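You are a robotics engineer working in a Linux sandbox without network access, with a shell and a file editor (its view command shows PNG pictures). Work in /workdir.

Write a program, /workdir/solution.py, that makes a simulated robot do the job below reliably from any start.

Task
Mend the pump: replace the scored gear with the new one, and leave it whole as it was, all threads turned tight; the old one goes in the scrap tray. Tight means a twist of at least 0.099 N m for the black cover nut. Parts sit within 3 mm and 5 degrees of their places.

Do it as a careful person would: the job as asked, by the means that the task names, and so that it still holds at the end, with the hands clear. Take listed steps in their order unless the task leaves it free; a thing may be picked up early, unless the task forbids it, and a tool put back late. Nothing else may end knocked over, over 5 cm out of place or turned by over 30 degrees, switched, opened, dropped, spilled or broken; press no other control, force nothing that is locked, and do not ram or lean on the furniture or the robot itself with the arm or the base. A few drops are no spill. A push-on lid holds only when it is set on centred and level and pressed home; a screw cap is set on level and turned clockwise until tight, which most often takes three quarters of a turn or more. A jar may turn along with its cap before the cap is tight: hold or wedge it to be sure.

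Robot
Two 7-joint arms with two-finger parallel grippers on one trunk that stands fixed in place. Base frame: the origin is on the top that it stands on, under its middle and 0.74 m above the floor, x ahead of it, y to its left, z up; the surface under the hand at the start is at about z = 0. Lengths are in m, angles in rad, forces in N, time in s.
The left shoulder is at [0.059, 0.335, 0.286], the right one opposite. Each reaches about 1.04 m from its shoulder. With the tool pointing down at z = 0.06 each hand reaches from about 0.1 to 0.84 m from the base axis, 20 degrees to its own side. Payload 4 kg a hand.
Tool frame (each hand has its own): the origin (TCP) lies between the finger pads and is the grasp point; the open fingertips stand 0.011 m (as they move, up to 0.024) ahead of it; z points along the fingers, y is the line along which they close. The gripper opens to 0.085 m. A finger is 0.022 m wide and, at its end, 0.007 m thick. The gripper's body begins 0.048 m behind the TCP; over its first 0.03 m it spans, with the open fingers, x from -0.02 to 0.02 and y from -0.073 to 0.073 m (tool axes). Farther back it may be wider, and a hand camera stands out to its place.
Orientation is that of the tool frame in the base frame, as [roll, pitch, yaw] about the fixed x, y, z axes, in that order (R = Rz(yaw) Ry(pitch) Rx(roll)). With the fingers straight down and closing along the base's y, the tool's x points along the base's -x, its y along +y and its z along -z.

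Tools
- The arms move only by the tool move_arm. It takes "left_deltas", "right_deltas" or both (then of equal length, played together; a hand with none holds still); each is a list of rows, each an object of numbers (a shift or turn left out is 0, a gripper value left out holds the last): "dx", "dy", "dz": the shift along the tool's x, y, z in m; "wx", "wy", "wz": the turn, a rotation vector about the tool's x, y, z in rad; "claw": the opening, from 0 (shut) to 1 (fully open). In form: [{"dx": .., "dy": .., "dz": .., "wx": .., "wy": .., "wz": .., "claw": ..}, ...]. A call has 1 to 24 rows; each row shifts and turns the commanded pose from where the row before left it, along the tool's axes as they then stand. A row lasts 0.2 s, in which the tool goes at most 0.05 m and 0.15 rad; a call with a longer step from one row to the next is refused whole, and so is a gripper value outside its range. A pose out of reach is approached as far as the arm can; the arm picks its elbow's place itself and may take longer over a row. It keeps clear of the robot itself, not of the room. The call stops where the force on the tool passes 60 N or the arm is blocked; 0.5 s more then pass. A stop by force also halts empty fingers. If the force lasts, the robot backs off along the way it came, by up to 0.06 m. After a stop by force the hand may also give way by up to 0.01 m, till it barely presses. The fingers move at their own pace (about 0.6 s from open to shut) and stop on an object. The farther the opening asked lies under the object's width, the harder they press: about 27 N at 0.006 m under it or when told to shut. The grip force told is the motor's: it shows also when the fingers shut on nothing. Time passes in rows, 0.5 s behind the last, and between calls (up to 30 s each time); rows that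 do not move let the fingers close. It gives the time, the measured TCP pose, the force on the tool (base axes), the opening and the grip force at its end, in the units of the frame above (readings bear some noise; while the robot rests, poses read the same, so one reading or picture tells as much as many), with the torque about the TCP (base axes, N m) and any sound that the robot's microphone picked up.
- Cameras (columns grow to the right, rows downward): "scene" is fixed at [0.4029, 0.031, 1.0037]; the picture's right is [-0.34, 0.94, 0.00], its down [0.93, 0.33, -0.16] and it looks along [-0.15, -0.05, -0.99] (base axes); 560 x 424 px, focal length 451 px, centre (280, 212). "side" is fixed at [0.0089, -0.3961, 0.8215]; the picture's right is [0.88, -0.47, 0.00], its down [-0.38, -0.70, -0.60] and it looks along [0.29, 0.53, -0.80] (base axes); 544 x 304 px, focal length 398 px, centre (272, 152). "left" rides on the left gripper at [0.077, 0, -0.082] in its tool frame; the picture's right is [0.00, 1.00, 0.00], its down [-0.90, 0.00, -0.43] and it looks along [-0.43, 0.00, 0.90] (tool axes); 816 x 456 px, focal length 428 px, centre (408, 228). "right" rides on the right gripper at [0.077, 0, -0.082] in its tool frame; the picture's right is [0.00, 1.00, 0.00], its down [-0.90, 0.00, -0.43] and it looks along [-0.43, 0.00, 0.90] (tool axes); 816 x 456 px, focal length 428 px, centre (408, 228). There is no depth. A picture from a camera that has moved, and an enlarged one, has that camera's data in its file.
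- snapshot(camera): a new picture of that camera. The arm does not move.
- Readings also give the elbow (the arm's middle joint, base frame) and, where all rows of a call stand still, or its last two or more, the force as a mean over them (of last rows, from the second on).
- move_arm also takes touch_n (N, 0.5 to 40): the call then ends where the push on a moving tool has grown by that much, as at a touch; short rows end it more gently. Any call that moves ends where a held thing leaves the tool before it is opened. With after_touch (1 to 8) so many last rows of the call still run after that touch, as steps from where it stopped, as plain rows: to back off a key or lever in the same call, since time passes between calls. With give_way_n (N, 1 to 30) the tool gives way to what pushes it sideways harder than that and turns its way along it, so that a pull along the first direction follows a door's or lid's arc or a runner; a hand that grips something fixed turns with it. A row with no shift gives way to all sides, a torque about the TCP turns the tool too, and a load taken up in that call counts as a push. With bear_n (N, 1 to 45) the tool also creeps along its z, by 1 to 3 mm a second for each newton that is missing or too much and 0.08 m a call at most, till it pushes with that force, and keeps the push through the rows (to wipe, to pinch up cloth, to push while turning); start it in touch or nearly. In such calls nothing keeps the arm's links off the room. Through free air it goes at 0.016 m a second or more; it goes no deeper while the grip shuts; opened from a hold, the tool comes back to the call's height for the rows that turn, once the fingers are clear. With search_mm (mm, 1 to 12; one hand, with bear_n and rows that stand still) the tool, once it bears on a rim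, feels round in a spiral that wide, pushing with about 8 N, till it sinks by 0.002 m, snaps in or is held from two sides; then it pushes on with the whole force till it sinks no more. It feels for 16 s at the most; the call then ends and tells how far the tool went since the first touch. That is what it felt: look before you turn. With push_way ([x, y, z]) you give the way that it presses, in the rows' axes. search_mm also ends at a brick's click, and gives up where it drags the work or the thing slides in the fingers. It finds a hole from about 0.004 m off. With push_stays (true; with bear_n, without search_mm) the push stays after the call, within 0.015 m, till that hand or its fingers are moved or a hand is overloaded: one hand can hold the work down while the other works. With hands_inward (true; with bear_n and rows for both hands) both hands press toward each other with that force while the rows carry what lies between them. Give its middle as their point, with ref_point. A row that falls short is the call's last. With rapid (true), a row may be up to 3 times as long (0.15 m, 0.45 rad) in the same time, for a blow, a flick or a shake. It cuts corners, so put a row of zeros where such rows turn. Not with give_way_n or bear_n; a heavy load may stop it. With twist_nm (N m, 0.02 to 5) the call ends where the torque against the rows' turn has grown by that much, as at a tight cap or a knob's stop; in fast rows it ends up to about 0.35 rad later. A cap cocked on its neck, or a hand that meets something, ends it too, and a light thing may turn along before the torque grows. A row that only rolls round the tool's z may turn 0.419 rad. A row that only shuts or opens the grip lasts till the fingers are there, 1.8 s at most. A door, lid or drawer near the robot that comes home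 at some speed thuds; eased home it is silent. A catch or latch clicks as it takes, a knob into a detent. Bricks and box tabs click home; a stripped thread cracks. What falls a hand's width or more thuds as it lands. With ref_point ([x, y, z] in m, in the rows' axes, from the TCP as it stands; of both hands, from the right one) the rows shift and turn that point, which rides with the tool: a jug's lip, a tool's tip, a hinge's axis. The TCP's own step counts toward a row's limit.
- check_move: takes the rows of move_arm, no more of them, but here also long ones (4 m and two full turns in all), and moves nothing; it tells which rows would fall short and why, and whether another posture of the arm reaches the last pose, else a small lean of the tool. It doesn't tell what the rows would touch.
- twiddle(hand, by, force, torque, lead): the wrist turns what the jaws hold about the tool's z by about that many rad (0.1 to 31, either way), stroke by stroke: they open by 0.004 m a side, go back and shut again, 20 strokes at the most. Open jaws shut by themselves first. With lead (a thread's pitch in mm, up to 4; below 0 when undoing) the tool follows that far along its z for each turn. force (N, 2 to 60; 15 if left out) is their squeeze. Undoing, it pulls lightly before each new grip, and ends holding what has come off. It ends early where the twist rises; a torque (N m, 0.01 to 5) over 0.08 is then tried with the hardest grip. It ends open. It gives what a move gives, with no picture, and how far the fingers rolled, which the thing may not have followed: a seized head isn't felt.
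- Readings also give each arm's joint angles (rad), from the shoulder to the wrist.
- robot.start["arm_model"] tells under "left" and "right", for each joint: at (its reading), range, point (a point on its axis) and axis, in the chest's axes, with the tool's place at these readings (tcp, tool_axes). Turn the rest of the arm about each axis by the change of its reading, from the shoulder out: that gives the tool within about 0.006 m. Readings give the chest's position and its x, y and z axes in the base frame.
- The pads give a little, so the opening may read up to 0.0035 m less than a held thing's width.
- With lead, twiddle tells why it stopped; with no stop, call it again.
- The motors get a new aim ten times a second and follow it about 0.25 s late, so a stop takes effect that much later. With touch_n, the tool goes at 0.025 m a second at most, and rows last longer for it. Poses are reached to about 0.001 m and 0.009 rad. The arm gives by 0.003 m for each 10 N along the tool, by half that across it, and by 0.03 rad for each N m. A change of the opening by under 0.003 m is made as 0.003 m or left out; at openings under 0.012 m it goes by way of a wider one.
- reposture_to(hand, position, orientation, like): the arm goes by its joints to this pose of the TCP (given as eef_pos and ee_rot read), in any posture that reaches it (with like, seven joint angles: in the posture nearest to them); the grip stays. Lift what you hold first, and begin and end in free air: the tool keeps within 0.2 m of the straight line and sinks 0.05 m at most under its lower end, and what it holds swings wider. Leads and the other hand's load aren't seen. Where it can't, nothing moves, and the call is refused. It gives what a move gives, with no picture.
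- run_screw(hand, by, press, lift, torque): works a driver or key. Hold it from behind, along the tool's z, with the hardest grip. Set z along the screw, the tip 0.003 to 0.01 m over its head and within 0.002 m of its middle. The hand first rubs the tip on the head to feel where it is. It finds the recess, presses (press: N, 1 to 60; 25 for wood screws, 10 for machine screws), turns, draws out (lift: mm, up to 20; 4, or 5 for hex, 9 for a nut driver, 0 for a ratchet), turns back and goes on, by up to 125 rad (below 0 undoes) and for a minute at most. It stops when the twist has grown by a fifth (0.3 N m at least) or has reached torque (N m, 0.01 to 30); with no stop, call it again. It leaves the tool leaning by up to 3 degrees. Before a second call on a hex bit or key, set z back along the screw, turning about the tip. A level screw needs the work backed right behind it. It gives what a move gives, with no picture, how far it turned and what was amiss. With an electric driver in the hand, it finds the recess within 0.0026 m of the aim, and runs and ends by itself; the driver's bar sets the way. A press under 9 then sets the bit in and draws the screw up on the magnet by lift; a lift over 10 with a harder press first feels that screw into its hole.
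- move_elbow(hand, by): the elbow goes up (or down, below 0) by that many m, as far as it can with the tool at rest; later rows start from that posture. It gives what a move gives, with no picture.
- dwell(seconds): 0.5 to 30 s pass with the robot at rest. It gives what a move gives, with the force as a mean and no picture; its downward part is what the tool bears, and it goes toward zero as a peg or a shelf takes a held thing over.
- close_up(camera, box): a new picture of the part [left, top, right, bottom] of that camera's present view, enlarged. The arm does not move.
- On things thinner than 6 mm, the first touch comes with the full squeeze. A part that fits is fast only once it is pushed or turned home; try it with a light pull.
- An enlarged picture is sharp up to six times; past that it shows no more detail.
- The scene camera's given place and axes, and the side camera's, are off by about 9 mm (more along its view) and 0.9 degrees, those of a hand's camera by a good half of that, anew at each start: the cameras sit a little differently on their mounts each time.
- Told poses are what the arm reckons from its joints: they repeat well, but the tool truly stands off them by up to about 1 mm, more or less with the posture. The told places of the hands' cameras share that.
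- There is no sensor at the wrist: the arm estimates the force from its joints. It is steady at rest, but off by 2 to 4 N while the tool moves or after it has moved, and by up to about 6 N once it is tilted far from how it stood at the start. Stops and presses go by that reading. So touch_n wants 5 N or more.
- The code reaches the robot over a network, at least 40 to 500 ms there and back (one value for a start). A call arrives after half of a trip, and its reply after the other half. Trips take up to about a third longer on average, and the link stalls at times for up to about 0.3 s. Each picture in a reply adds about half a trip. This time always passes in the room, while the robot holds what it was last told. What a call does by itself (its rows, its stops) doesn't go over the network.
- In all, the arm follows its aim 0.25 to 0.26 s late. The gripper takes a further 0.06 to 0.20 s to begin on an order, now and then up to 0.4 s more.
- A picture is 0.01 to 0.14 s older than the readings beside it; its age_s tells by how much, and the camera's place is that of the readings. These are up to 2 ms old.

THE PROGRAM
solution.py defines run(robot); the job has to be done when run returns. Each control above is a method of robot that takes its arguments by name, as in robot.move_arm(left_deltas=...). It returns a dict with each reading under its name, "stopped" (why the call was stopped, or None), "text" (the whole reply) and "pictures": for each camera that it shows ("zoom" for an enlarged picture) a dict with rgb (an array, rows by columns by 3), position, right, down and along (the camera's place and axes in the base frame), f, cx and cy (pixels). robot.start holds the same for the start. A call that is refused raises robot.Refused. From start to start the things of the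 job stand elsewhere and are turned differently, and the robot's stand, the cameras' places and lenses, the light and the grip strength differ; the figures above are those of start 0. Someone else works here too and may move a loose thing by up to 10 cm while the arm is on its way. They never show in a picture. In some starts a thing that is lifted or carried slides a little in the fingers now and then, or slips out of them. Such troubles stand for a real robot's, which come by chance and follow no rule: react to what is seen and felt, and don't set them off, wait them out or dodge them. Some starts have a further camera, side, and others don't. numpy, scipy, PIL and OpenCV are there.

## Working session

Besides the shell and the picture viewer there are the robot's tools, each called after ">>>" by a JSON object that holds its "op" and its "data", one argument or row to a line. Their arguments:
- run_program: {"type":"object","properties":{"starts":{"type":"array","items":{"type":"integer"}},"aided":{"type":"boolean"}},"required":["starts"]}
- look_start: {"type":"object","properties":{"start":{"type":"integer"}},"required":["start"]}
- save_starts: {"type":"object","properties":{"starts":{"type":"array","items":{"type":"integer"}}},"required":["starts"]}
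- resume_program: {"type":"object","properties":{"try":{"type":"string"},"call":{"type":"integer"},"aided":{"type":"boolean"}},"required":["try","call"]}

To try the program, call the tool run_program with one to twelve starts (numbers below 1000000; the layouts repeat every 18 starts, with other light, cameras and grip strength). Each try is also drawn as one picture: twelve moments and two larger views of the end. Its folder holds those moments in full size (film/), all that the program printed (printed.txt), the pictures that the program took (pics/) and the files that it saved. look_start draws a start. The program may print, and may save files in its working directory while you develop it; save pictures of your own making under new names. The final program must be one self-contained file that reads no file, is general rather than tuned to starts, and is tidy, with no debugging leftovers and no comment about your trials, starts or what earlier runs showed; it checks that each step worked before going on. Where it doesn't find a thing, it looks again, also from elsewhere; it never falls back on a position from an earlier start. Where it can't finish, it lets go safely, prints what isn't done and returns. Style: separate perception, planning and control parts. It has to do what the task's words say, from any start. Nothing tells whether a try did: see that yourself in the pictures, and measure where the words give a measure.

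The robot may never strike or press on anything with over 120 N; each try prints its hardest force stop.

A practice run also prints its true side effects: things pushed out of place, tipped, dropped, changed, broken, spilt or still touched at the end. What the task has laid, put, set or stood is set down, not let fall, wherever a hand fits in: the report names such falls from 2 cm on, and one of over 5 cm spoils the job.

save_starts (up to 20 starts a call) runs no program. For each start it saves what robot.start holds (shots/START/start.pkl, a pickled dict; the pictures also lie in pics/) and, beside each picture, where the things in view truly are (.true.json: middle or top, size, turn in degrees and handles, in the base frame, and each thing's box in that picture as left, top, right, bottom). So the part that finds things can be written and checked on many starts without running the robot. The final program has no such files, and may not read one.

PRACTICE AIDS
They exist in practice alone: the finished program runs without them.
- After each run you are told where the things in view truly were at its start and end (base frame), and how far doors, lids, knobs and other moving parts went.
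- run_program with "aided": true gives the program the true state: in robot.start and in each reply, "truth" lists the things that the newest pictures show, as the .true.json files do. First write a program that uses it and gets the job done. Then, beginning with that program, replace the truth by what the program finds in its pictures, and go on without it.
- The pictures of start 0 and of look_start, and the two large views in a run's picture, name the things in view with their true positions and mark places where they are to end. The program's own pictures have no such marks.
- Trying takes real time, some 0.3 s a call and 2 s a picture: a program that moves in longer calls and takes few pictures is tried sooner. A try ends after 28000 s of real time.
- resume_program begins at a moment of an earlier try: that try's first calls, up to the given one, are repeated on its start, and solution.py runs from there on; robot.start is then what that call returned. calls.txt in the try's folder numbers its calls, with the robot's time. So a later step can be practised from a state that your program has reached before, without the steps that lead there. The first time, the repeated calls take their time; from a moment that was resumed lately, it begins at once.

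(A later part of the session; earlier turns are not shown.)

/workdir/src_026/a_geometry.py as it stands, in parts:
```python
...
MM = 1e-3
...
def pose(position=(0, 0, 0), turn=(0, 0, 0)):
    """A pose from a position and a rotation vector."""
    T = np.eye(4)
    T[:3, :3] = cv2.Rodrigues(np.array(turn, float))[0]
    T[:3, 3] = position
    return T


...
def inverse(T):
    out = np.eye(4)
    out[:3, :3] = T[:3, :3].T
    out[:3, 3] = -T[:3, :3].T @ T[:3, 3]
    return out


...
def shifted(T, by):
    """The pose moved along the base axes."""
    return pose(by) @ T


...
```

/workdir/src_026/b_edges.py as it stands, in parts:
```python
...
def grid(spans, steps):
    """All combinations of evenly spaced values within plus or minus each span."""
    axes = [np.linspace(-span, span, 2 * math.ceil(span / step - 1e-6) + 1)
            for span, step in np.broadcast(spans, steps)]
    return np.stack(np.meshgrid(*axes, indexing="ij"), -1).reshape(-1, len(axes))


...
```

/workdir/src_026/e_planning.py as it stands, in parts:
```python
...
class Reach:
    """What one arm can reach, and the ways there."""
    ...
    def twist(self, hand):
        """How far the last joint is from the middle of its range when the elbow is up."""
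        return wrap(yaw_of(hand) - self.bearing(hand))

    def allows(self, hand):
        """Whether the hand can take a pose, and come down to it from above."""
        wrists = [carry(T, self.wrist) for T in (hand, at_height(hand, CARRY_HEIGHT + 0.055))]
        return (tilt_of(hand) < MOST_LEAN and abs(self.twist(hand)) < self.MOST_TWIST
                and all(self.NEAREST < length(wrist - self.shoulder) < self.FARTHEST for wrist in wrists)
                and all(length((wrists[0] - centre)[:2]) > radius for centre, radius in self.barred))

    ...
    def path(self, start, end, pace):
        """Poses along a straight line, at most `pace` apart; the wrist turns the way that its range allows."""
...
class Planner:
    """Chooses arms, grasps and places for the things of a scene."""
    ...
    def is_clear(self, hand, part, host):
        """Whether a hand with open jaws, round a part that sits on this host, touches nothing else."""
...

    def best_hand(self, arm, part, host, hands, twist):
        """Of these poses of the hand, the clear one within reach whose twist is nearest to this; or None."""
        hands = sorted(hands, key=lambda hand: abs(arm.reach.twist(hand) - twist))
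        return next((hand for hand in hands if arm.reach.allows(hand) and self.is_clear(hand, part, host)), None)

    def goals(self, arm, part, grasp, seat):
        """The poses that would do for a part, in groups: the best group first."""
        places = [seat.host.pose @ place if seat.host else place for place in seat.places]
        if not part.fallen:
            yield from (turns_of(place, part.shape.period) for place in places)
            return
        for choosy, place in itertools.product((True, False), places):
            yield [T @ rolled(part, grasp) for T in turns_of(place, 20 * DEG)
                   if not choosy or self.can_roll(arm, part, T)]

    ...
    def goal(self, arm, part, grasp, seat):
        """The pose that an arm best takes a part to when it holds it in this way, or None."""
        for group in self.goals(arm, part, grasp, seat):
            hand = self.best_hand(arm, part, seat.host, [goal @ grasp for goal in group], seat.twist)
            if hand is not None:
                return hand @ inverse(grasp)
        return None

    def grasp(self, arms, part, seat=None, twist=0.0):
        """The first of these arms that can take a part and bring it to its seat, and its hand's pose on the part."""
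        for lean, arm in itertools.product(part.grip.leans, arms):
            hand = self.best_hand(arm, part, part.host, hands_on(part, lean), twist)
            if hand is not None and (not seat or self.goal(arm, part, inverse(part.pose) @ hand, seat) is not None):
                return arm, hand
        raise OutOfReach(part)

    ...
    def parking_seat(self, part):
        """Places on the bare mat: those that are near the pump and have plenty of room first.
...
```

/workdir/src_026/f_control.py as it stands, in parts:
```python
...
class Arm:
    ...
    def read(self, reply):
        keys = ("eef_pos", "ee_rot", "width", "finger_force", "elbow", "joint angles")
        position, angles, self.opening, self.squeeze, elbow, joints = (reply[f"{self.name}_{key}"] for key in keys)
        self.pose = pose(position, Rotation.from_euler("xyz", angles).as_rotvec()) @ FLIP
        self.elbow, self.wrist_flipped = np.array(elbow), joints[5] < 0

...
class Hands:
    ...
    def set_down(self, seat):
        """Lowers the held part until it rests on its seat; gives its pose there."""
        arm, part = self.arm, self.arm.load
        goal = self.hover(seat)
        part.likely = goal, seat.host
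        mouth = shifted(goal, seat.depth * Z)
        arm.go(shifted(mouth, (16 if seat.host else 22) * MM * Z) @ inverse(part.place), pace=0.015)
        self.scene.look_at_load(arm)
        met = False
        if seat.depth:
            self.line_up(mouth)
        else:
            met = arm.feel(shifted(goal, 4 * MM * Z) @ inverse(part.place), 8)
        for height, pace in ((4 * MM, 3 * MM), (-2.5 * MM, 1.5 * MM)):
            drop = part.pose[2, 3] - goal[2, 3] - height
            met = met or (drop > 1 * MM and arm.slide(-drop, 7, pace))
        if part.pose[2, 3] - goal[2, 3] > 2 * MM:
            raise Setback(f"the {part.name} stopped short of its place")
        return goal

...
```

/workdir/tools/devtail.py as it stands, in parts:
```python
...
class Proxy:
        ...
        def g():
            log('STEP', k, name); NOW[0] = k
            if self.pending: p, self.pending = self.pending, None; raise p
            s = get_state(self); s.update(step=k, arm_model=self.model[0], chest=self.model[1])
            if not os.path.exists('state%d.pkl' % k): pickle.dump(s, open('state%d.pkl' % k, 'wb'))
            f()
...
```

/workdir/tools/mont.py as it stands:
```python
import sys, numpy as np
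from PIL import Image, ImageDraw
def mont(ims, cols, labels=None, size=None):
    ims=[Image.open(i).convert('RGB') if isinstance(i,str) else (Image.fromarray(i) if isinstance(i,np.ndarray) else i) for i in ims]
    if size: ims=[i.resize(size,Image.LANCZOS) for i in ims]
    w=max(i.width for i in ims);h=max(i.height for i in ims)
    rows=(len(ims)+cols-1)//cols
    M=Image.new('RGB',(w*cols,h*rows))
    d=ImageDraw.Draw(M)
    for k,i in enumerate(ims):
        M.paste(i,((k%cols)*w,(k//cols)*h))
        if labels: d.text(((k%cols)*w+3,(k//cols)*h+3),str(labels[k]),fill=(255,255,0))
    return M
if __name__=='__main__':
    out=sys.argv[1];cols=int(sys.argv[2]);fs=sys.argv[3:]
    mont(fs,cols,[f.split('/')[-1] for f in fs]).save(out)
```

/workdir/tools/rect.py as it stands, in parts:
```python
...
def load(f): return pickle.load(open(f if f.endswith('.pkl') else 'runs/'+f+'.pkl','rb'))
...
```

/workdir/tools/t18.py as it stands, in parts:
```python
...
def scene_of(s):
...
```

View /workdir/runs/026_start102/film.png

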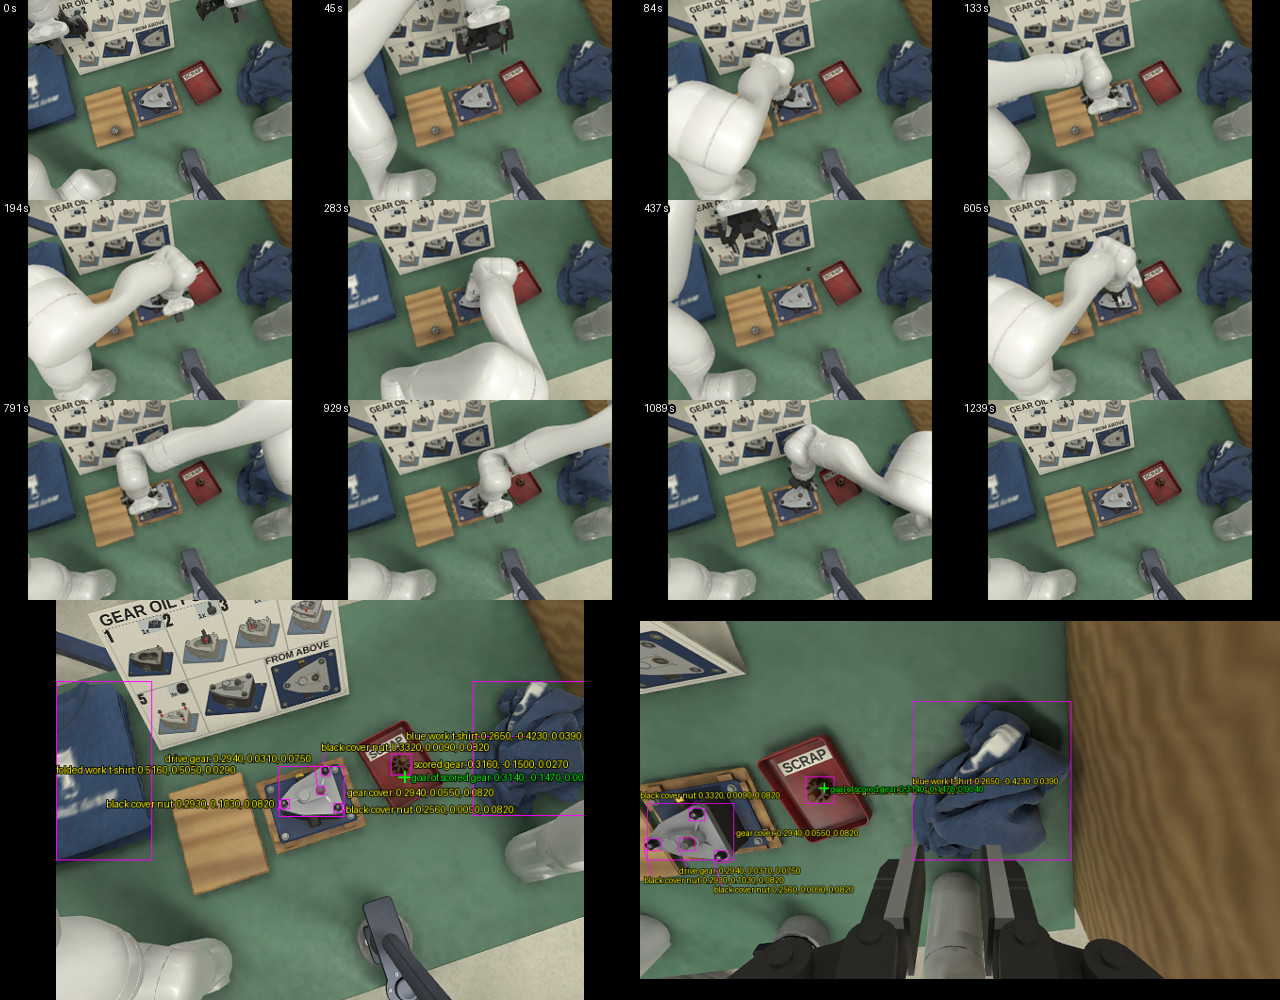

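View /workdir/view/m184.png

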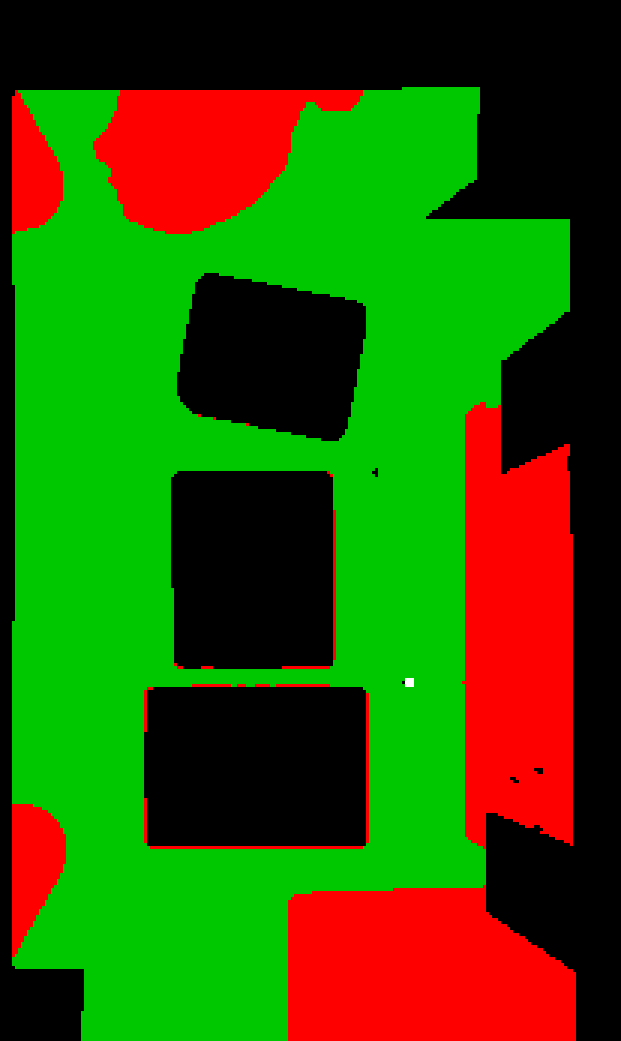

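```bash
cd /workdir && cat tools/t22.py; ls shots | head -30; python - <<'E'
import json,glob
f=sorted(glob.glob('/workdir/shots/12/**/*scene*.true.json',recursive=True))
print(f)
d=json.load(open(f[0]))
for t in (d if isinstance(d,list) else d.get('things',d)): print(str(t)[:230])
E
ls -d runs/*/state1.pkl | sed 's/runs.//;s/.state1.pkl//' | tr '\n' ' '
```

```text
from t18 import *
from mont import mont
ims=[];lab=[]
for d in sorted(glob.glob('/workdir/runs/02[24]_start*')):
    run=os.path.basename(d); s=pickle.load(open(d+'/state1.pkl','rb')); sc=scene_of(s)
    L=sorted(g for g in glob.glob(f'{d}/pics/*_left.png') if not os.path.basename(g).startswith('000'))
    t=tints(cv2.GaussianBlur(np.float32(Image.open(L[0]).convert('RGB')),(0,0),2)); gains=np.exp(MAT-np.median(t[t.argmax(2)==1],0))
    v=picview(run,os.path.basename(L[1])[:3],s,w=.0853); v.rgb=v.rgb*np.float32(gains)
    old=sc.bench.bare.sum(),sc.bench.foreign.sum(); sc.bench=Bench(); sc.survey(v); b=sc.bench
    im,clear,pl=v.plan(0,b.CELL); tt=tints(im); rb=tt[...,0]-tt[...,2]
    board=(np.abs(pl[...,:2]-(sc.pump.pose[:2,3]+(0.002,0.193)))<(.06,.08)).all(2)&clear
    px=v.project(carry(sc.tray.pose,grid((0.05,0.07,0),0.005)+TRAY_RIM*MM*Z)); px=px[v.is_clear(px)]; red=redness(lookup(v.blurred(2),px))
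    print(run[-2:],'wood r-b %.2f %.2f'%tuple(np.percentile(rb[board],[5,50])),'wood redness %.2f'%np.median(redness(im[board])),'tray red %.2f green %.2f'%(np.mean(red>.15),np.mean(red<-.3)),'median %.2f'%np.median(red),'patch',len(red_patch(v)),'mat dev %.2f'%np.percentile(np.linalg.norm(tt[b.bare]-MAT,axis=1)/length(MAT),95))
    if run[-2:] in ('46','49','52','51'):
        o=np.clip(im*1.3,0,255).astype('u1'); m=o.copy(); m[b.bare]=(0,200,0); m[b.foreign]=(255,0,255); ims.append(np.vstack([o.transpose(1,0,2),m.transpose(1,0,2)])); lab.append(run)
mont(ims,4,lab).save('/workdir/view/o.png')
0
1
10
11
12
13
14
15
16
17
2
3
4
5
6
7
8
9
['/workdir/shots/12/pics/000_scene.true.json']
{'name': 'drive gear', 'centre': [0.294, 0.031, 0.075], 'size': [0.038, 0.037, 0.062], 'yaw': -72.0, 'tilt': 0, 'foot_top_z': [0.044, 0.106], 'box': [258, 249, 265, 257]}
{'name': 'new gear', 'centre': [0.229, 0.235, 0.037], 'size': [0.038, 0.037, 0.046], 'yaw': -164.0, 'tilt': 0, 'foot_top_z': [0.014, 0.06], 'box': [271, 352, 290, 372]}
{'name': 'gear cover', 'centre': [0.294, 0.056, 0.082], 'size': [0.118, 0.099, 0.027], 'yaw': -90.0, 'tilt': 0, 'foot_top_z': [0.068, 0.095], 'box': [240, 236, 288, 296]}
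{'name': 'black cover nut', 'centre': [0.294, 0.103, 0.082], 'size': [0.013, 0.015, 0.011], 'yaw': -90.0, 'tilt': 0, 'foot_top_z': [0.076, 0.087], 'box': [253, 286, 261, 294]}
{'name': 'black cover nut', 'centre': [0.256, 0.009, 0.082], 'size': [0.013, 0.015, 0.011], 'yaw': -90.0, 'tilt': 0, 'foot_top_z': [0.076, 0.087], 'box': [278, 242, 286, 250]}
{'name': 'black cover nut', 'centre': [0.332, 0.009, 0.082], 'size': [0.013, 0.015, 0.011], 'yaw': -90.0, 'tilt': 0, 'foot_top_z': [0.076, 0.087], 'box': [241, 237, 249, 245]}
{'name': 'scrap tray', 'top': [0.314, -0.147, 0.004], 'size': [0.114, 0.154], 'yaw': -79.0}
{'name': 'gear pump leaflet', 'centre': [0.599, 0.108, 0.133], 'size': [0.42, 0.193, 0.265], 'yaw': -90.0, 'tilt': 0, 'foot_top_z': [0.0, 0.265], 'box': [0, 134, 179, 386]}
{'name': 'crane pump handle', 'centre': [0.822, -0.14, 0.374], 'handles': [[0.763, -0.199, 0.413]], 'moves': 'turns', 'axis': [0.71, -0.71, 0.0], 'pivot': [0.926, -0.035, 0.305], 'now': -0.0, 'shut_open': [0.0, 40.0]}
{'name': 'scrap tray', 'centre': [0.314, -0.147, 0.015], 'size': [0.12, 0.16, 0.03], 'yaw': -79.0, 'tilt': 0, 'foot_top_z': [0.0, 0.03], 'box': [228, 148, 303, 206]}
{'name': 'gear board', 'centre': [0.296, 0.245, 0.007], 'size': [0.155, 0.215, 0.014], 'yaw': -90.0, 'tilt': 0, 'foot_top_z': [0.0, 0.014], 'box': [190, 317, 304, 409]}
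{'name': 'folded work t-shirt', 'centre': [0.516, 0.505, 0.029], 'size': [0.286, 0.372, 0.02], 'yaw': -89.0, 'tilt': 0, 'foot_top_z': [0.02, 0.039], 'box': [117, 413, 213, 424]}
{'name': 'folded work t-shirt', 'centre': [0.508, 0.503, 0.009], 'size': [0.286, 0.372, 0.02], 'yaw': -91.0, 'tilt': 0, 'foot_top_z': [-0.004, 0.022], 'box': [148, 412, 179, 418]}
{'name': 'blue work t-shirt', 'centre': [0.265, -0.423, 0.039], 'corners': [[0.307, -0.543, 0.046], [0.408, -0.427, 0.003], [0.167, -0.292, 0.012], [0.13, -0.469, 0.006]], 'top_z': 0.113, 'own_corners': [[0.145, -0.367, 0.002], [0
{'name': 'gear pump body', 'centre': [0.294, 0.052, 0.051], 'size': [0.16, 0.124, 0.074], 'yaw': -90.0, 'tilt': 0, 'foot_top_z': [0.014, 0.088], 'box': [227, 227, 295, 310]}
{'name': 'oil pump board', 'centre': [0.294, 0.052, 0.011], 'size': [0.19, 0.154, 0.021], 'yaw': -90.0, 'tilt': 0, 'foot_top_z': [0.0, 0.021], 'box': [220, 221, 303, 318]}
016_start1 017_start19 017_start20 017_start22 017_start25 018_start19 018_start21 018_start23 018_start26 019_start27 019_start28 019_start29 019_start30 019_start31 019_start32 019_start33 019_start34 019_start35 019_start36 020_start37 020_start39 020_start41 021_start38 021_start40 021_start43 022_start44 022_start45 022_start46 022_start47 022_start48 022_start49 022_start50 022_start51 023_start52 023_start53 023_start54 023_start57 024_start52 024_start53 024_start54 024_start57 024_start58 024_start59 025_start52 025_start53 025_start55 025_start57 025_start59 025_start60 026_start100 026_start101 026_start102 026_start103 026_start104 026_start105 026_start106 026_start107 026_start108 026_start109 026_start110 026_start111 
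```

```bash
cd /workdir && grep -n "def grid" -A8 src/a_geometry.py && python - <<'E'
import re
p='src/e_planning.py';s=open(p).read()
old=s[s.index("    def best_hand("):s.index("    def goals(")]
new='''    def best_hand(self, arm, part, host, hands, twist, play=0.0):
        """Of these poses of the hand, the one nearest to this twist that is clear and within reach; or None.

        It has to be so even when it is shifted sideways by `play`.
        """
        for hand in sorted(hands, key=lambda hand: abs(arm.reach.twist(hand) - twist)):
            nearby = (shifted(hand, shift) for shift in grid((play, play, 0), 1))
            if all(arm.reach.allows(T) and self.is_clear(T, part, host) for T in nearby):
                return hand
        return None

'''
s=s.replace(old,new)
s=s.replace('''        """The pose that an arm best takes a part to when it holds it in this way, or None."""
        for group in self.goals(arm, part, grasp, seat):
            hand = self.best_hand(arm, part, seat.host, [goal @ grasp for goal in group], seat.twist)
''','''        """The pose that an arm best takes a part to when it holds it in this way, or None.

        A place on the mat leaves the hand some play, so that it can fetch the part again.
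        """
        play = 0.0 if seat.host else 5 * MM
        for group in self.goals(arm, part, grasp, seat):
            hand = self.best_hand(arm, part, seat.host, [goal @ grasp for goal in group], seat.twist, play)
''')
open(p,'w').write(s)
p='src/f_control.py';s=open(p).read()
s=s.replace("        if part.pose[2, 3] - goal[2, 3] > 2 * MM:\n","        if part.pose[2, 3] - goal[2, 3] > (2 if seat.depth else 5) * MM:\n")
open(p,'w').write(s)
E
cd tools && cat > t31.py <<'E'
from t18 import *
import time
print(grid((0,0,0),1),grid((.005,.005,0),1))
_bh=Planner.best_hand
for d in sorted(glob.glob('/workdir/runs/02[256]_start*')):
    run=os.path.basename(d); out=[]
    for k,who in ((1,0),(2,1),(3,2),(4,None)):
        try: s=pickle.load(open(d+f'/state{k}.pkl','rb'))
        except Exception: continue
        if s['bench'][1] is not None: break
        sc=scene_of(s); P=Planner(sc); g=sc.cover if who is None else sc.nuts[who]
        arms=[]
        for nm in ('left','right'):
            class A: reach=Reach({'arm_model':s['arm_model'],'chest position':s['chest']},nm); name=nm
            arms.append(A)
        arms.sort(key=lambda a:a.name!=s['arm'])
        seat=P.parking_seat(g); r=[]
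        for pl in (0,1):
            Planner.best_hand=(lambda self,a,p,h,hs,t,play=0.0:_bh(self,a,p,h,hs,t,play*pl))
            t=time.time()
            try:
                arm,hand=P.grasp(arms,g,seat); G=P.goal(arm,g,inverse(g.pose)@hand,seat); r.append((arm.name[0],*(G[:2,3]*1e3).round().astype(int).tolist()))
            except Exception as e: r.append(None)
        out.append(('=' if r[0]==r[1] and r[0] else str(r))+' %.2fs'%(time.time()-t))
    if out: print(run,out)
E
python t31.py
```

```text
[[0. 0. 0.]] [[-0.005 -0.005  0.   ]
 [-0.005  0.     0.   ]
 [-0.005  0.005  0.   ]
 [ 0.    -0.005  0.   ]
 [ 0.     0.     0.   ]
 [ 0.     0.005  0.   ]
 [ 0.005 -0.005  0.   ]
 [ 0.005  0.     0.   ]
 [ 0.005  0.005  0.   ]]
025_start52 ['[None, None] 0.00s', '[None, None] 0.00s', '[None, None] 0.00s', '[None, None] 0.00s']
025_start53 ['[None, None] 0.00s', '[None, None] 0.00s', '[None, None] 0.00s', '[None, None] 0.00s']
025_start55 ['[None, None] 0.00s', '[None, None] 0.00s', '[None, None] 0.00s', '[None, None] 0.00s']
025_start57 ['[None, None] 0.00s', '[None, None] 0.00s', '[None, None] 0.00s', '[None, None] 0.00s']
025_start59 ['[None, None] 0.00s', '[None, None] 0.00s', '[None, None] 0.00s', '[None, None] 0.00s']
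025_start60 ['[None, None] 0.00s', '[None, None] 0.00s', '[None, None] 0.00s', '[None, None] 0.00s']
026_start100 ['[None, None] 0.00s', '[None, None] 0.00s', '[None, None] 0.00s', '[None, None] 0.00s']
026_start101 ['[None, None] 0.00s', '[None, None] 0.00s', '[None, None] 0.00s', '[None, None] 0.00s']
026_start102 ['[None, None] 0.00s', '[None, None] 0.00s', '[None, None] 0.00s', '[None, None] 0.00s']
026_start103 ['[None, None] 0.00s', '[None, None] 0.00s', '[None, None] 0.00s', '[None, None] 0.00s']
026_start104 ['[None, None] 0.00s', '[None, None] 0.00s', '[None, None] 0.00s', '[None, None] 0.00s']
026_start105 ['[None, None] 0.00s', '[None, None] 0.00s', '[None, None] 0.00s', '[None, None] 0.00s']
026_start106 ['[None, None] 0.00s', '[None, None] 0.00s', '[None, None] 0.00s', '[None, None] 0.00s']
026_start107 ['[None, None] 0.00s', '[None, None] 0.00s', '[None, None] 0.00s', '[None, None] 0.00s']
026_start108 ['[None, None] 0.00s', '[None, None] 0.00s', '[None, None] 0.00s', '[None, None] 0.00s']
026_start109 ['[None, None] 0.00s', '[None, None] 0.00s', '[None, None] 0.00s', '[None, None] 0.00s']
026_start110 ['[None, None] 0.00s', '[None, None] 0.00s', '[None, None] 0.00s', '[None, None] 0.00s']
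026_start111 ['[None, None] 0.00s', '[None, None] 0.00s', '[None, None] 0.00s', '[None, None] 0.00s']
```

```bash
cd /workdir/tools && sed -i 's/except Exception as e: r.append(None)/except OutOfReach as e: r.append(None)/' t31.py && python t31.py 2>&1 | tail -8; grep -n "grid" ../src/a_geometry.py ../src/b_edges.py | head
```

```text
    arm,hand=P.grasp(arms,g,seat); G=P.goal(arm,g,inverse(g.pose)@hand,seat); r.append((arm.name[0],*(G[:2,3]*1e3).round().astype(int).tolist()))
             ~~~~~~~^^^^^^^^^^^^^
  File "/workdir/src/e_planning.py", line 182, in grasp
    hand = self.best_hand(arm, part, part.host, hands_on(part, lean), twist)
  File "/workdir/tools/t31.py", line 19, in <lambda>
    Planner.best_hand=(lambda self,a,p,h,hs,t,play=0.0:_bh(self,a,p,h,hs,t,play*pl))
                                                       ~~~^^^^^^^^^^^^^^^^^^^^^^^^^
TypeError: Planner.best_hand() takes 6 positional arguments but 7 were given
../src/b_edges.py:8:    """The places of a grid over the bench: rows along y, columns along x."""
../src/b_edges.py:9:    x, y = np.meshgrid(np.arange(0.04, 0.66, cell), np.arange(-0.52, 0.52, cell))
../src/b_edges.py:312:def grid(spans, steps):
../src/b_edges.py:316:    return np.stack(np.meshgrid(*axes, indexing="ij"), -1).reshape(-1, len(axes))
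../src/b_edges.py:333:    shifts = grid(spans[:3], step)
../src/b_edges.py:335:    for turn in grid(spans[3:], step / (0.6 * shape.radius * MM)):
```

```bash
cd /workdir && python - <<'E'
p='src/e_planning.py';s=open(p).read()
old=s[s.index("    def best_hand("):s.index("    def goals(")]
new='''    def best_hand(self, arm, part, host, hands, twist, play=0.0):
        """Of these poses of the hand, the one nearest to this twist that is clear and within reach; or None.

        It has to be so even when it is shifted sideways by `play`.
        """
        for hand in sorted(hands, key=lambda hand: abs(arm.reach.twist(hand) - twist)):
            nearby = (shifted(hand, shift) for shift in grid((play, play, 0), 1))
            if all(arm.reach.allows(T) and self.is_clear(T, part, host) for T in nearby):
                return hand
        return None

'''
s=s.replace(old,new)
a='''        """The pose that an arm best takes a part to when it holds it in this way, or None."""
        for group in self.goals(arm, part, grasp, seat):
            hand = self.best_hand(arm, part, seat.host, [goal @ grasp for goal in group], seat.twist)
'''
assert a in s
s=s.replace(a,'''        """The pose that an arm best takes a part to when it holds it in this way, or None.

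        A place on the mat leaves the hand some play, so that it can fetch the part again.
        """
        play = 0.0 if seat.host else 4 * MM
        for group in self.goals(arm, part, grasp, seat):
            hand = self.best_hand(arm, part, seat.host, [goal @ grasp for goal in group], seat.twist, play)
''')
open(p,'w').write(s)
p='src/f_control.py';s=open(p).read()
a="        if part.pose[2, 3] - goal[2, 3] > 2 * MM:\n"
assert a in s
s=s.replace(a,"        if part.pose[2, 3] - goal[2, 3] > (2 if seat.depth else 5) * MM:\n")
open(p,'w').write(s)
E
diff -r src src_026 | head -60; cd tools; python t31.py | tail -18
```

```text
diff -r src/e_planning.py src_026/e_planning.py
151,160c151,154
<     def best_hand(self, arm, part, host, hands, twist, play=0.0):
<         """Of these poses of the hand, the one nearest to this twist that is clear and within reach; or None.
< 
<         It has to be so even when it is shifted sideways by `play`.
<         """
<         for hand in sorted(hands, key=lambda hand: abs(arm.reach.twist(hand) - twist)):
<             nearby = (shifted(hand, shift) for shift in grid((play, play, 0), 1))
<             if all(arm.reach.allows(T) and self.is_clear(T, part, host) for T in nearby):
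<                 return hand
<         return None
---
>     def best_hand(self, arm, part, host, hands, twist):
>         """Of these poses of the hand, the clear one within reach whose twist is nearest to this; or None."""
>         hands = sorted(hands, key=lambda hand: abs(arm.reach.twist(hand) - twist))
>         return next((hand for hand in hands if arm.reach.allows(hand) and self.is_clear(hand, part, host)), None)
178,182c172
<         """The pose that an arm best takes a part to when it holds it in this way, or None.
< 
<         A place on the mat leaves the hand some play, so that it can fetch the part again.
<         """
<         play = 0.0 if seat.host else 4 * MM
---
>         """The pose that an arm best takes a part to when it holds it in this way, or None."""
184c174
<             hand = self.best_hand(arm, part, seat.host, [goal @ grasp for goal in group], seat.twist, play)
---
>             hand = self.best_hand(arm, part, seat.host, [goal @ grasp for goal in group], seat.twist)
diff -r src/f_control.py src_026/f_control.py
296c296
<         if part.pose[2, 3] - goal[2, 3] > (2 if seat.depth else 5) * MM:
---
>         if part.pose[2, 3] - goal[2, 3] > 2 * MM:
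025_start52 ['= 0.02s', '= 0.05s', '= 0.05s', '= 0.02s']
025_start53 ['= 0.02s', '= 0.02s', '= 0.06s', '= 0.02s']
025_start55 ['= 0.02s', '= 0.02s', '= 0.09s', '= 0.03s']
025_start57 ['= 0.02s', '= 0.02s', '= 0.05s', '= 0.02s']
025_start59 ['= 0.03s', '= 0.02s', '= 0.05s', '= 0.02s']
025_start60 ['= 0.02s', '= 0.07s', '= 0.02s', '= 0.02s']
026_start100 ['= 0.02s', '= 0.02s', '= 0.07s', '= 0.02s']
026_start101 ["[('l', 202, -241), ('l', 343, -187)] 0.02s", '= 0.02s', '= 0.05s', '= 0.02s']
026_start102 ['= 0.02s', "[('l', 448, 161), ('l', 433, -100)] 0.09s", '= 0.02s', '= 0.03s']
026_start103 ['= 0.03s', '= 0.05s', '= 0.03s', '= 0.02s']
026_start104 ['= 0.02s', '= 0.02s', "[('l', 448, 161), ('l', 406, 137)] 0.11s", '= 0.02s']
026_start105 ['= 0.02s', '= 0.05s', '= 0.02s', '= 0.02s']
026_start106 ['= 0.02s', '= 0.05s', '= 0.02s', '= 0.02s']
026_start107 ['= 0.02s', '= 0.02s', "[('l', 448, 158), ('l', 403, 134)] 0.12s", '= 0.02s']
026_start108 ['= 0.02s', '= 0.02s', '= 0.05s', '= 0.02s']
026_start109 ['= 0.03s', '= 0.02s', '= 0.09s', '= 0.02s']
026_start110 ['= 0.02s', '= 0.02s', '= 0.06s', '= 0.02s']
026_start111 ['= 0.02s', '= 0.02s', '= 0.05s', '= 0.02s']
```

```bash
cd /workdir && cat src/a_geometry.py src/b_edges.py
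```

```text
"""Replaces the scored gear of a gear pump with the new one.

The nuts and the cover come off, the scored gear goes into the scrap tray, the new gear is meshed
with the drive gear, and the cover and the nuts go back on, each nut turned tight.

Parts: geometry, perception, planning, control, and the job itself. Poses are 4 x 4 matrices.
"""
import contextlib
import functools
import itertools
import math
from dataclasses import dataclass

import cv2
import numpy as np
from scipy.spatial.transform import Rotation

MM = 1e-3
DEG = math.pi / 180
X, Y, Z = np.eye(3)
ATTEMPTS = 12


class Setback(Exception):
    """A step did not work out; it may be tried again."""


class Missing(Setback):
    """A thing is not where it was thought to be."""

    how = "is not where it was"

    def __init__(self, thing):
        super().__init__(f"the {thing.name} {self.how}")
        self.thing = thing


class Slip(Missing):
    """A held part has left the fingers."""

    how = "has left the fingers"


class OutOfReach(Missing):
    """No hand can take a part from where it is thought to be and bring it to its place."""

    how = "can't be got at"


class Trouble(Exception):
    """A step did not work out and cannot be put right."""


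# ======================================================================================
# Geometry
# ======================================================================================

def pose(position=(0, 0, 0), turn=(0, 0, 0)):
    """A pose from a position and a rotation vector."""
    T = np.eye(4)
    T[:3, :3] = cv2.Rodrigues(np.array(turn, float))[0]
    T[:3, 3] = position
    return T


def upright(position, yaw=0.0):
    return pose(position, (0, 0, yaw))


def inverse(T):
    out = np.eye(4)
    out[:3, :3] = T[:3, :3].T
    out[:3, 3] = -T[:3, :3].T @ T[:3, 3]
    return out


def carry(T, points):
    return np.asarray(points) @ T[:3, :3].T + T[:3, 3]


def shifted(T, by):
    """The pose moved along the base axes."""
    return pose(by) @ T


def turn_of(T):
    return Rotation.from_matrix(T[:3, :3]).as_rotvec()


def yaw_of(T):
    return math.atan2(T[1, 0] - T[0, 1], T[0, 0] + T[1, 1])


def tilt_of(T):
    return math.acos(np.clip(T[2, 2], -1, 1))


def apart(A, B):
    """The distance and the angle between two poses."""
    between = inverse(A) @ B
    return length(between[:3, 3]), length(turn_of(between))


def blend(A, B, share):
    between = inverse(A) @ B
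    return A @ pose(share * between[:3, 3], share * turn_of(between))


def on_ray(eye, points, height):
    """Where the rays from an eye through points are at this height."""
    rays = points - eye
    return eye + rays * (height - eye[2]) / rays[..., 2:]


def crossing(first, second):
    """Where two rays, each given by two points, come nearest to each other; and by how much they miss."""
    (a, b), (c, d) = first, second
    shares = np.linalg.lstsq(np.column_stack([b - a, c - d]), c - a, rcond=None)[0]
    near, other = a + shares[0] * (b - a), c + shares[1] * (d - c)
    return (near + other) / 2, length(near - other)


def wrap(angle, period=2 * math.pi):
    return (angle + period / 2) % period - period / 2


def unit(v):
    return v / np.maximum(np.linalg.norm(v, axis=-1, keepdims=True), 1e-12)


def length(v):
    return float(np.linalg.norm(v))


# ======================================================================================
# Perception: edge models and fitting them to pictures
# ======================================================================================

def work_area(height, cell):
    """The places of a grid over the bench: rows along y, columns along x."""
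    x, y = np.meshgrid(np.arange(0.04, 0.66, cell), np.arange(-0.52, 0.52, cell))
    return np.dstack([x, y, np.full_like(x, height)])


def ring(x, y, radius, corners=36, turn=0.0):
    angles = turn + np.arange(corners) * 2 * math.pi / corners
    return np.stack([x + radius * np.cos(angles), y + radius * np.sin(angles)], 1)


def hull(*outlines):
    points = np.concatenate(outlines)
    return points[cv2.convexHull(points.astype(np.float32), returnPoints=False).ravel()]


class Shape:
    """The edges of a part, and a height map that tells which of them an eye can see.

    It is built from upright blocks and holes whose outlines run anticlockwise, in mm. The edges are
    sampled every `spacing` mm. `face` is the height of its most telling outline, and it looks the
    same after a turn by `period`. On a flat floor it can rest at any of `tilts`. A shape that is not
    `maskable` belongs to the gripper itself.
    """

    def __init__(self, radius, spacing, face=0.0, period=2 * math.pi, tilts=(0.0,), maskable=True):
        self.radius, self.spacing, self.face, self.period = radius, spacing, face, period
        self.tilts, self.maskable, self.bottom = tilts, maskable, 0.0
        self.cell, self.step = spacing / 8, 1.25 * spacing * MM
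        self.heights = np.full((int(2 * radius / self.cell),) * 2, -np.inf, np.float32)
        self.samples = np.zeros((0, 13))

    def block(self, outline, foot, top, edges=("top", "sides")):
        inside = self._mask(outline)
        self.heights[inside] = np.maximum(self.heights[inside], top)
        self.bottom = min(self.bottom, foot)
        self._outline(outline, foot, top, edges)

    def hole(self, outline, foot, top, edges=("top",)):
        inside = self._mask(outline)
        self.heights[inside] = np.minimum(self.heights[inside], foot)
        self._outline(outline[::-1], foot, top, edges)

    def _mask(self, outline):
        mask = np.zeros(self.heights.shape, np.uint8)
        cells = (outline + self.radius) / self.cell - 0.5
        cv2.fillPoly(mask, [np.round(cells * 16).astype(np.int32)], 1, shift=4)
        return mask > 0

    def _outline(self, outline, foot, top, edges):
        """Adds samples as rows of: point, tangent, normals of the two faces, smooth or not."""
        corners = np.pad(outline, ((0, 0), (0, 1)))
        sides = np.roll(corners, -1, 0) - corners
        spans = np.linalg.norm(sides, axis=1)
        tangents = unit(sides)
        normals = np.cross(tangents, Z)
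        count = max(12, round(spans.sum() / self.spacing))
        along = (np.arange(count) + 0.37) * spans.sum() / count
        side = np.searchsorted(np.cumsum(spans), along)
        rim = corners[side] + tangents[side] * (along - (np.cumsum(spans) - spans)[side])[:, None]
        if "top" in edges:
            self._add(rim + top * Z, tangents[side], normals[side], Z, False)
        if "foot" in edges:
            self._add(rim + foot * Z, tangents[side], normals[side], -Z, False)
        if "sides" in edges:
            before = np.roll(normals, 1, 0)
            smooth = (before * normals).sum(1) > math.cos(35 * DEG)
            count = max(1, round((top - foot) / self.spacing))
            for height in foot + (np.arange(count) + 0.5) * (top - foot) / count:
                self._add(corners + height * Z, Z, before, normals, smooth)

    def _add(self, points, tangents, first, second, smooth):
        columns = np.broadcast_arrays(points, tangents, first, second)
        flags = np.broadcast_to(smooth, len(points))[:, None]
        self.samples = np.vstack([self.samples, np.hstack([*columns, flags])])

    def drop(self, unwanted):
        """Leaves out the samples for which unwanted(x, y, z) holds."""
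        self.samples = self.samples[~unwanted(*self.samples[:, :3].T)]

    def visible(self, eye):
        """Which samples are edges in sight of an eye at this place (m, in the shape's frame)."""
        rows = self.samples
        rays = unit(eye / MM - rows[:, :3])
        first, second = (rows[:, 6:9] * rays).sum(1) > 0, (rows[:, 9:12] * rays).sum(1) > 0
        index = np.flatnonzero(np.where(rows[:, 12] > 0, first != second, first | second))
        starts = rows[index, :3] + 2.5 * self.cell * unit(rows[index, 6:9] + rows[index, 9:12])
        steps = self.cell * np.cumsum(np.linspace(1, 10, 60))
        return index[~self.contains(starts[:, None] + steps[:, None] * rays[index, None]).any(1)]

    def contains(self, points):
        """Which points (mm, in the shape's frame) lie inside it."""
        cells = np.clip(((points[..., :2] + self.radius) / self.cell).astype(int), 0, len(self.heights) - 1)
        return (self.bottom < points[..., 2]) & (points[..., 2] < self.heights[cells[..., 1], cells[..., 0]])

    def lowest(self, T):
        """The height of the shape's lowest point when it is at this pose."""
        return carry(T, self.samples[:, :3] * MM)[:, 2].min()

    def middle(self):
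        return self.samples[:, :3].mean(0) * MM

    def box(self, margin=0.0):
        """The corners (m) of a box round the shape."""
        low, high = self.samples[:, :3].min(0) * MM - margin, self.samples[:, :3].max(0) * MM + margin
        return np.array(list(itertools.product(*zip(low, high))))

    def edges(self, eye):
        """The points (m) and tangents of the edges in sight."""
        rows = self.samples[self.visible(eye)]
        return rows[:, :3] * MM, rows[:, 3:6]


class View:
    """One picture, with the camera's pose in the base frame and the gains that take out its colour cast."""

    def __init__(self, picture, camera, gains=1.0):
        self.rgb = np.asarray(picture["rgb"], np.float32) * np.float32(gains)
        self.f = picture["f"]
        self.centre = np.array([picture["cx"], picture["cy"]]) - 0.5
        self.camera = camera
        self.clear = np.zeros(self.rgb.shape[:2], np.uint8)
        self.clear[3:-3, 3:-3] = 1
        self._blurred, self._directions = {}, {}

    def pixels(self, points):
        """Where points given in the camera's frame show."""
        return self.centre + self.f * points[..., :2] / np.maximum(points[..., 2:], 1e-3)

    def project(self, points):
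        return self.pixels(carry(inverse(self.camera), points))

    def hide(self, points):
        """Marks the part of the picture that a convex body (camera's frame) covers."""
        fill(self.clear, self.pixels(points), 0)

    def shows_in(self, bodies, places):
        """Which of these places show within the outline of a convex body."""
        mask = np.zeros_like(self.clear)
        for points in bodies:
            fill(mask, self.project(points), 1)
        return lookup(mask, self.project(places), cv2.INTER_NEAREST) > 0

    def is_clear(self, pixels):
        return lookup(self.clear, pixels, cv2.INTER_NEAREST) > 0

    def blurred(self, sigma):
        level = max(0, round(2 * math.log2(sigma / 0.7)))
        if level not in self._blurred:
            self._blurred[level] = cv2.GaussianBlur(self.rgb, (0, 0), 0.7 * 2 ** (level / 2))
        return self._blurred[level]

    def directions(self, sigma):
        level = max(0, round(math.log2(sigma)))
        if level not in self._directions:
            self._directions[level] = edge_directions(self.blurred(1.0), 2.0 ** level)
        return self._directions[level]

    def plan(self, height, cell):
        """The work area as it would look from straight above if it all lay at this height.

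        Gives the image, which of its cells are in sight, and their places.
        """
        places = work_area(height, cell)
        pixels = self.project(places)
        blur = 0.4 * cell * self.f / (self.camera[2, 3] - height)
        return lookup(self.blurred(blur), pixels), self.is_clear(pixels), places

    def lines(self, T, points, tangents):
        """Pixels and unit normals of edges of a shape that stands at T in the camera's frame."""
        here = self.pixels(carry(T, points))
        along = unit(self.pixels(carry(T, points + 1e-4 * tangents)) - here)
        return here, along[:, ::-1] * (1, -1)

    def nearest_edges(self, pixels, normals, reach):
        """How far along its normal each pixel lies from a clear edge, and how clear that is (0 to 1)."""
        step = max(0.6, reach / 9)
        offsets = np.arange(-11, 12) * step
        across = pixels[:, None] + offsets[:, None] * normals[:, None]
        along = normals[:, None, ::-1] * (1, -1) * max(step, 1.5)
        image = self.blurred(0.8 * step)
        profile = sum(lookup(image, across + k * along) for k in (-1, 0, 1)) / 3
        slope = np.linalg.norm(profile[:, 2:] - profile[:, :-2], axis=2)
        contrast = slope / (profile[:, 1:-1].mean(2) + 25)
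        left, middle, right = slope[:, :-2], slope[:, 1:-1], slope[:, 2:]
        strength = np.where((middle > left) & (middle >= right), contrast[:, 1:-1], 0)
        strength = strength ** 2 / (strength ** 2 + 0.1 ** 2)
        best = np.argmax(strength * np.exp(-(offsets[2:-2] / reach) ** 2), axis=1)
        rows = np.arange(len(pixels))
        left, middle, right = left[rows, best], middle[rows, best], right[rows, best]
        fraction = 0.5 * (right - left) / np.maximum(2 * middle - left - right, 1e-6)
        return offsets[2:-2][best] + np.clip(fraction, -1, 1) * step, strength[rows, best]


def edge_tensor(image):
    """The squared gradient times the cosine and the sine of twice its angle, and by itself."""
    image = np.log(image + 15)
    gx, gy = (cv2.Sobel(image, -1, *order, scale=1 / 8) for order in ((1, 0), (0, 1)))
    xx, yy, xy = (cv2.transform(a * b, np.ones((1, 3))) for a, b in ((gx, gx), (gy, gy), (gx, gy)))
    return np.dstack([xx - yy, 2 * xy, xx + yy])


def edge_directions(image, sigma):
    """Cosine and sine of twice the gradient's angle, fading to 0 where there is no edge."""
    tensor = cv2.GaussianBlur(edge_tensor(image), (0, 0), 1.0)
    return cv2.GaussianBlur(tensor[..., :2] / (tensor[..., 2:] + 0.03 ** 2), (0, 0), sigma)


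def fill(image, pixels, value):
    """Paints the hull of some pixel positions."""
    return cv2.fillConvexPoly(image, cv2.convexHull(np.round(pixels).astype(np.int32)), value)


def doubled(normals):
    return np.stack([2 * normals[:, 0] ** 2 - 1, 2 * normals[:, 0] * normals[:, 1]], 1)


def lookup(image, pixels, how=cv2.INTER_LINEAR):
    """The image's values at any array of pixel positions; 0 outside it."""
    flat = pixels.reshape(-1, 2).astype(np.float32)
    padded = np.zeros((len(flat) // 1024 + 1, 1024, 2), np.float32)
    padded.reshape(-1, 2)[:len(flat)] = flat
    values = cv2.remap(image, padded, None, how).reshape(-1, *image.shape[2:])
    return values[:len(flat)].reshape(*pixels.shape[:-1], *image.shape[2:])


def sighted(shape, view, T):
    """The edges of a shape at T (camera's frame) that the picture should show."""
    points, tangents = shape.edges(inverse(T)[:3, 3])
    pixels = view.pixels(carry(T, points))
    inside = np.all((pixels > 3) & (pixels < np.array(view.clear.shape[::-1]) - 4), axis=1)
    keep = view.is_clear(pixels) if shape.maskable else inside
    return points[keep], tangents[keep]


def adjust(sightings, spread, reaches):
    """Finds the parameters that lay edge models on the edges in pictures.

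    Each sighting is (shape, view, place); place(x) gives the shape's pose in the camera's frame.
    `spread` is how far each parameter may well lie from 0, `reaches` how far (m) to look for an
    edge in each round. Returns the parameters, and the share of each model's edges that were found.
    """
    spread = np.asarray(spread, float)
    x = np.zeros(len(spread))
    for reach in reaches:
        matches = []
        for shape, view, place in sightings:
            T = place(x)
            points, tangents = sighted(shape, view, T)
            if len(points) < 12:
                matches.append(None)
                continue
            pixels, normals = view.lines(T, points, tangents)
            scale = max(2.0, reach * view.f / carry(T, points)[:, 2].mean())
            offsets, strength = view.nearest_edges(pixels, normals, scale)
            matches.append((points, pixels + offsets[:, None] * normals, normals, strength, scale / 3))
        found = [(view, place, match) for (_, view, place), match in zip(sightings, matches) if match]
        if not found:
            return x, [0.0] * len(sightings)

        def misses(x):
            return np.concatenate([((view.pixels(carry(place(x), m[0])) - m[1]) * m[2]).sum(1) / m[4]
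                                   for view, place, m in found])

        strength = np.concatenate([m[3] for *_, m in found])
        miss = misses(x)
        slopes = np.stack([(misses(x + 1e-3 * row) - miss) / 1e-3 for row in np.diag(spread)], 1)
        change = np.zeros(len(x))
        for _ in range(5):
            weights = 0.25 * strength / (1 + (miss + slopes @ change) ** 2) ** 2
            normal = slopes.T @ (slopes * weights[:, None]) + np.eye(len(x))
            change = -np.linalg.solve(normal, slopes.T @ (weights * miss) + x / spread)
        x = x + change * spread
    hits = iter(np.split((np.abs(misses(x)) < 1.5) & (strength > 0.3), np.cumsum([len(m[0]) for *_, m in found])))
    return x, [float(next(hits).mean()) if match else 0.0 for match in matches]


def even_support(shape, view, T):
    """The share of a shape's edges that are found, with its lower, middle and upper third counting alike."""
    seen = inverse(view.camera) @ T
    points, tangents = sighted(shape, view, seen)
    if len(points) < 12:
        return 0.0
    scale = max(2.0, 0.2 * shape.step * view.f / seen[2, 3])
    offsets, strength = view.nearest_edges(*view.lines(seen, points, tangents), scale)
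    thirds = (2.99 * points[:, 2] / shape.box()[:, 2].max()).astype(int)
    weights = 1 / np.maximum(np.bincount(thirds), 60)
    return float(np.average((np.abs(offsets) < scale / 2) & (strength > 0.3), weights=weights[thirds]))


def agreement(shape, view, T, shifts, tolerance):
    """For a shape at T, moved by each shift (camera's frame): how well the picture's edges follow it."""
    points, tangents = shape.edges(inverse(T)[:3, 3])
    if len(points) < 12:
        return np.zeros(len(shifts))
    pick = np.linspace(0, len(points) - 1, min(160, len(points))).astype(int)
    _, normals = view.lines(T, points[pick], tangents[pick])
    pixels = view.pixels((carry(T, points[pick]) + shifts[:, None]).astype(np.float32))
    votes = (lookup(view.directions(tolerance * view.f / T[2, 3]), pixels) * doubled(normals)).sum(2)
    if not shape.maskable:
        return votes.mean(1)
    clear = view.is_clear(pixels)
    return (votes * clear).sum(1) / np.maximum(clear.sum(1), 0.4 * len(pick))


def grid(spans, steps):
    """All combinations of evenly spaced values within plus or minus each span."""
    axes = [np.linspace(-span, span, 2 * math.ceil(span / step - 1e-6) + 1)
            for span, step in np.broadcast(spans, steps)]
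    return np.stack(np.meshgrid(*axes, indexing="ij"), -1).reshape(-1, len(axes))


def change(x):
    """A pose from a shift and three turns: about z first, then about y, then about x."""
    return pose(x[:3], x[3] * X) @ pose(turn=x[4] * Y) @ pose(turn=x[5] * Z)


def locate(shape, view, frame, spans, spread, within, tries=3):
    """Finds a shape that is expected at frame @ within; gives its pose and the share of edges found.

    It is searched within `spans` (three shifts and three turns of the frame). What has no span may
    still be off by `spread`.
    """
    spans = np.asarray(spans, float)
    step = shape.step
    seen = inverse(view.camera) @ frame
    shifts = grid(spans[:3], step)
    starts = []
    for turn in grid(spans[3:], step / (0.6 * shape.radius * MM)):
        T = seen @ change([0, 0, 0, *turn]) @ within
        scores = agreement(shape, view, T, shifts @ seen[:3, :3].T, step / 2)
        starts.append((scores.max(), np.r_[shifts[scores.argmax()], turn]))
    spread = np.where(spans > 0, np.maximum(spans, spread), spread)
    found = []
    for start in [np.zeros(6)] + [start for _, start in sorted(starts, key=lambda item: -item[0])[:tries]]:
        x, (support,) = adjust([(shape, view, lambda x: seen @ change(start + x) @ within)], spread,
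                               step * np.array([1.2, 0.8, 0.5, 0.3, 0.2]))
        found.append((frame @ change(start + x) @ within, support))
    return max(found, key=lambda item: item[1])


def peaks(score, places, apart, count):
    """The cells of the highest scores, at least `apart` (m) from one another."""
    score = score.copy()
    for _ in range(count):
        cell = np.unravel_index(np.argmax(score), score.shape)
        if score[cell] <= 0:
            return
        yield cell
        score[np.abs(places[..., :2] - places[cell][:2]).max(2) < apart] = 0


def scan(shape, view, floor, count):
    """The likeliest poses anywhere in the picture of a shape that stands upright at this height."""
    cell = 0.75 * shape.step
    image, clear, places = view.plan(floor + shape.face * MM, cell)
    field = edge_directions(image, 0.7) * cv2.erode(clear.astype(np.uint8), np.ones((7, 7)))[..., None]
    rim = shape.samples[(np.abs(shape.samples[:, 2] - shape.face) < 0.01) & (shape.samples[:, 5] == 0)]
    half = math.ceil(np.linalg.norm(rim[:, :2], axis=1).max() * MM / cell)
    best, best_yaw = np.zeros(clear.shape, np.float32), np.zeros(clear.shape, np.float32)
    for yaw in np.arange(0, shape.period, min(2 / half, shape.period / 6)):
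        turn = upright((0, 0, 0), yaw)
        columns, rows = (np.round(carry(turn, rim[:, :3])[:, :2] * MM / cell).astype(int) + half).T
        kernel = np.zeros((2 * half + 1, 2 * half + 1, 2), np.float32)
        np.add.at(kernel, (rows, columns), -doubled(carry(turn, rim[:, 3:6])) / len(rim))
        score = sum(cv2.filter2D(field[..., k], -1, kernel[..., k]) for k in (0, 1))
        best_yaw[score > best] = yaw
        best = np.maximum(best, score)
    return [upright((*places[cell][:2], floor), best_yaw[cell]) for cell in peaks(best, places, half * cell, count)]


def patchiness(view, radius):
    """For places on the bench: how much more than what is round it a patch has edges in all directions."""
    image, clear, places = view.plan(0, radius / 8)
    tensor = edge_tensor(image) * cv2.erode(clear.astype(np.uint8), np.ones((7, 7)))[..., None]
    tensor = cv2.GaussianBlur(tensor / np.sqrt(tensor[..., 2:] + 0.03 ** 2), (0, 0), 5)
    corners = tensor[..., 2] - np.linalg.norm(tensor[..., :2], axis=2)
    return corners - cv2.GaussianBlur(corners, (0, 0), 16), places
```

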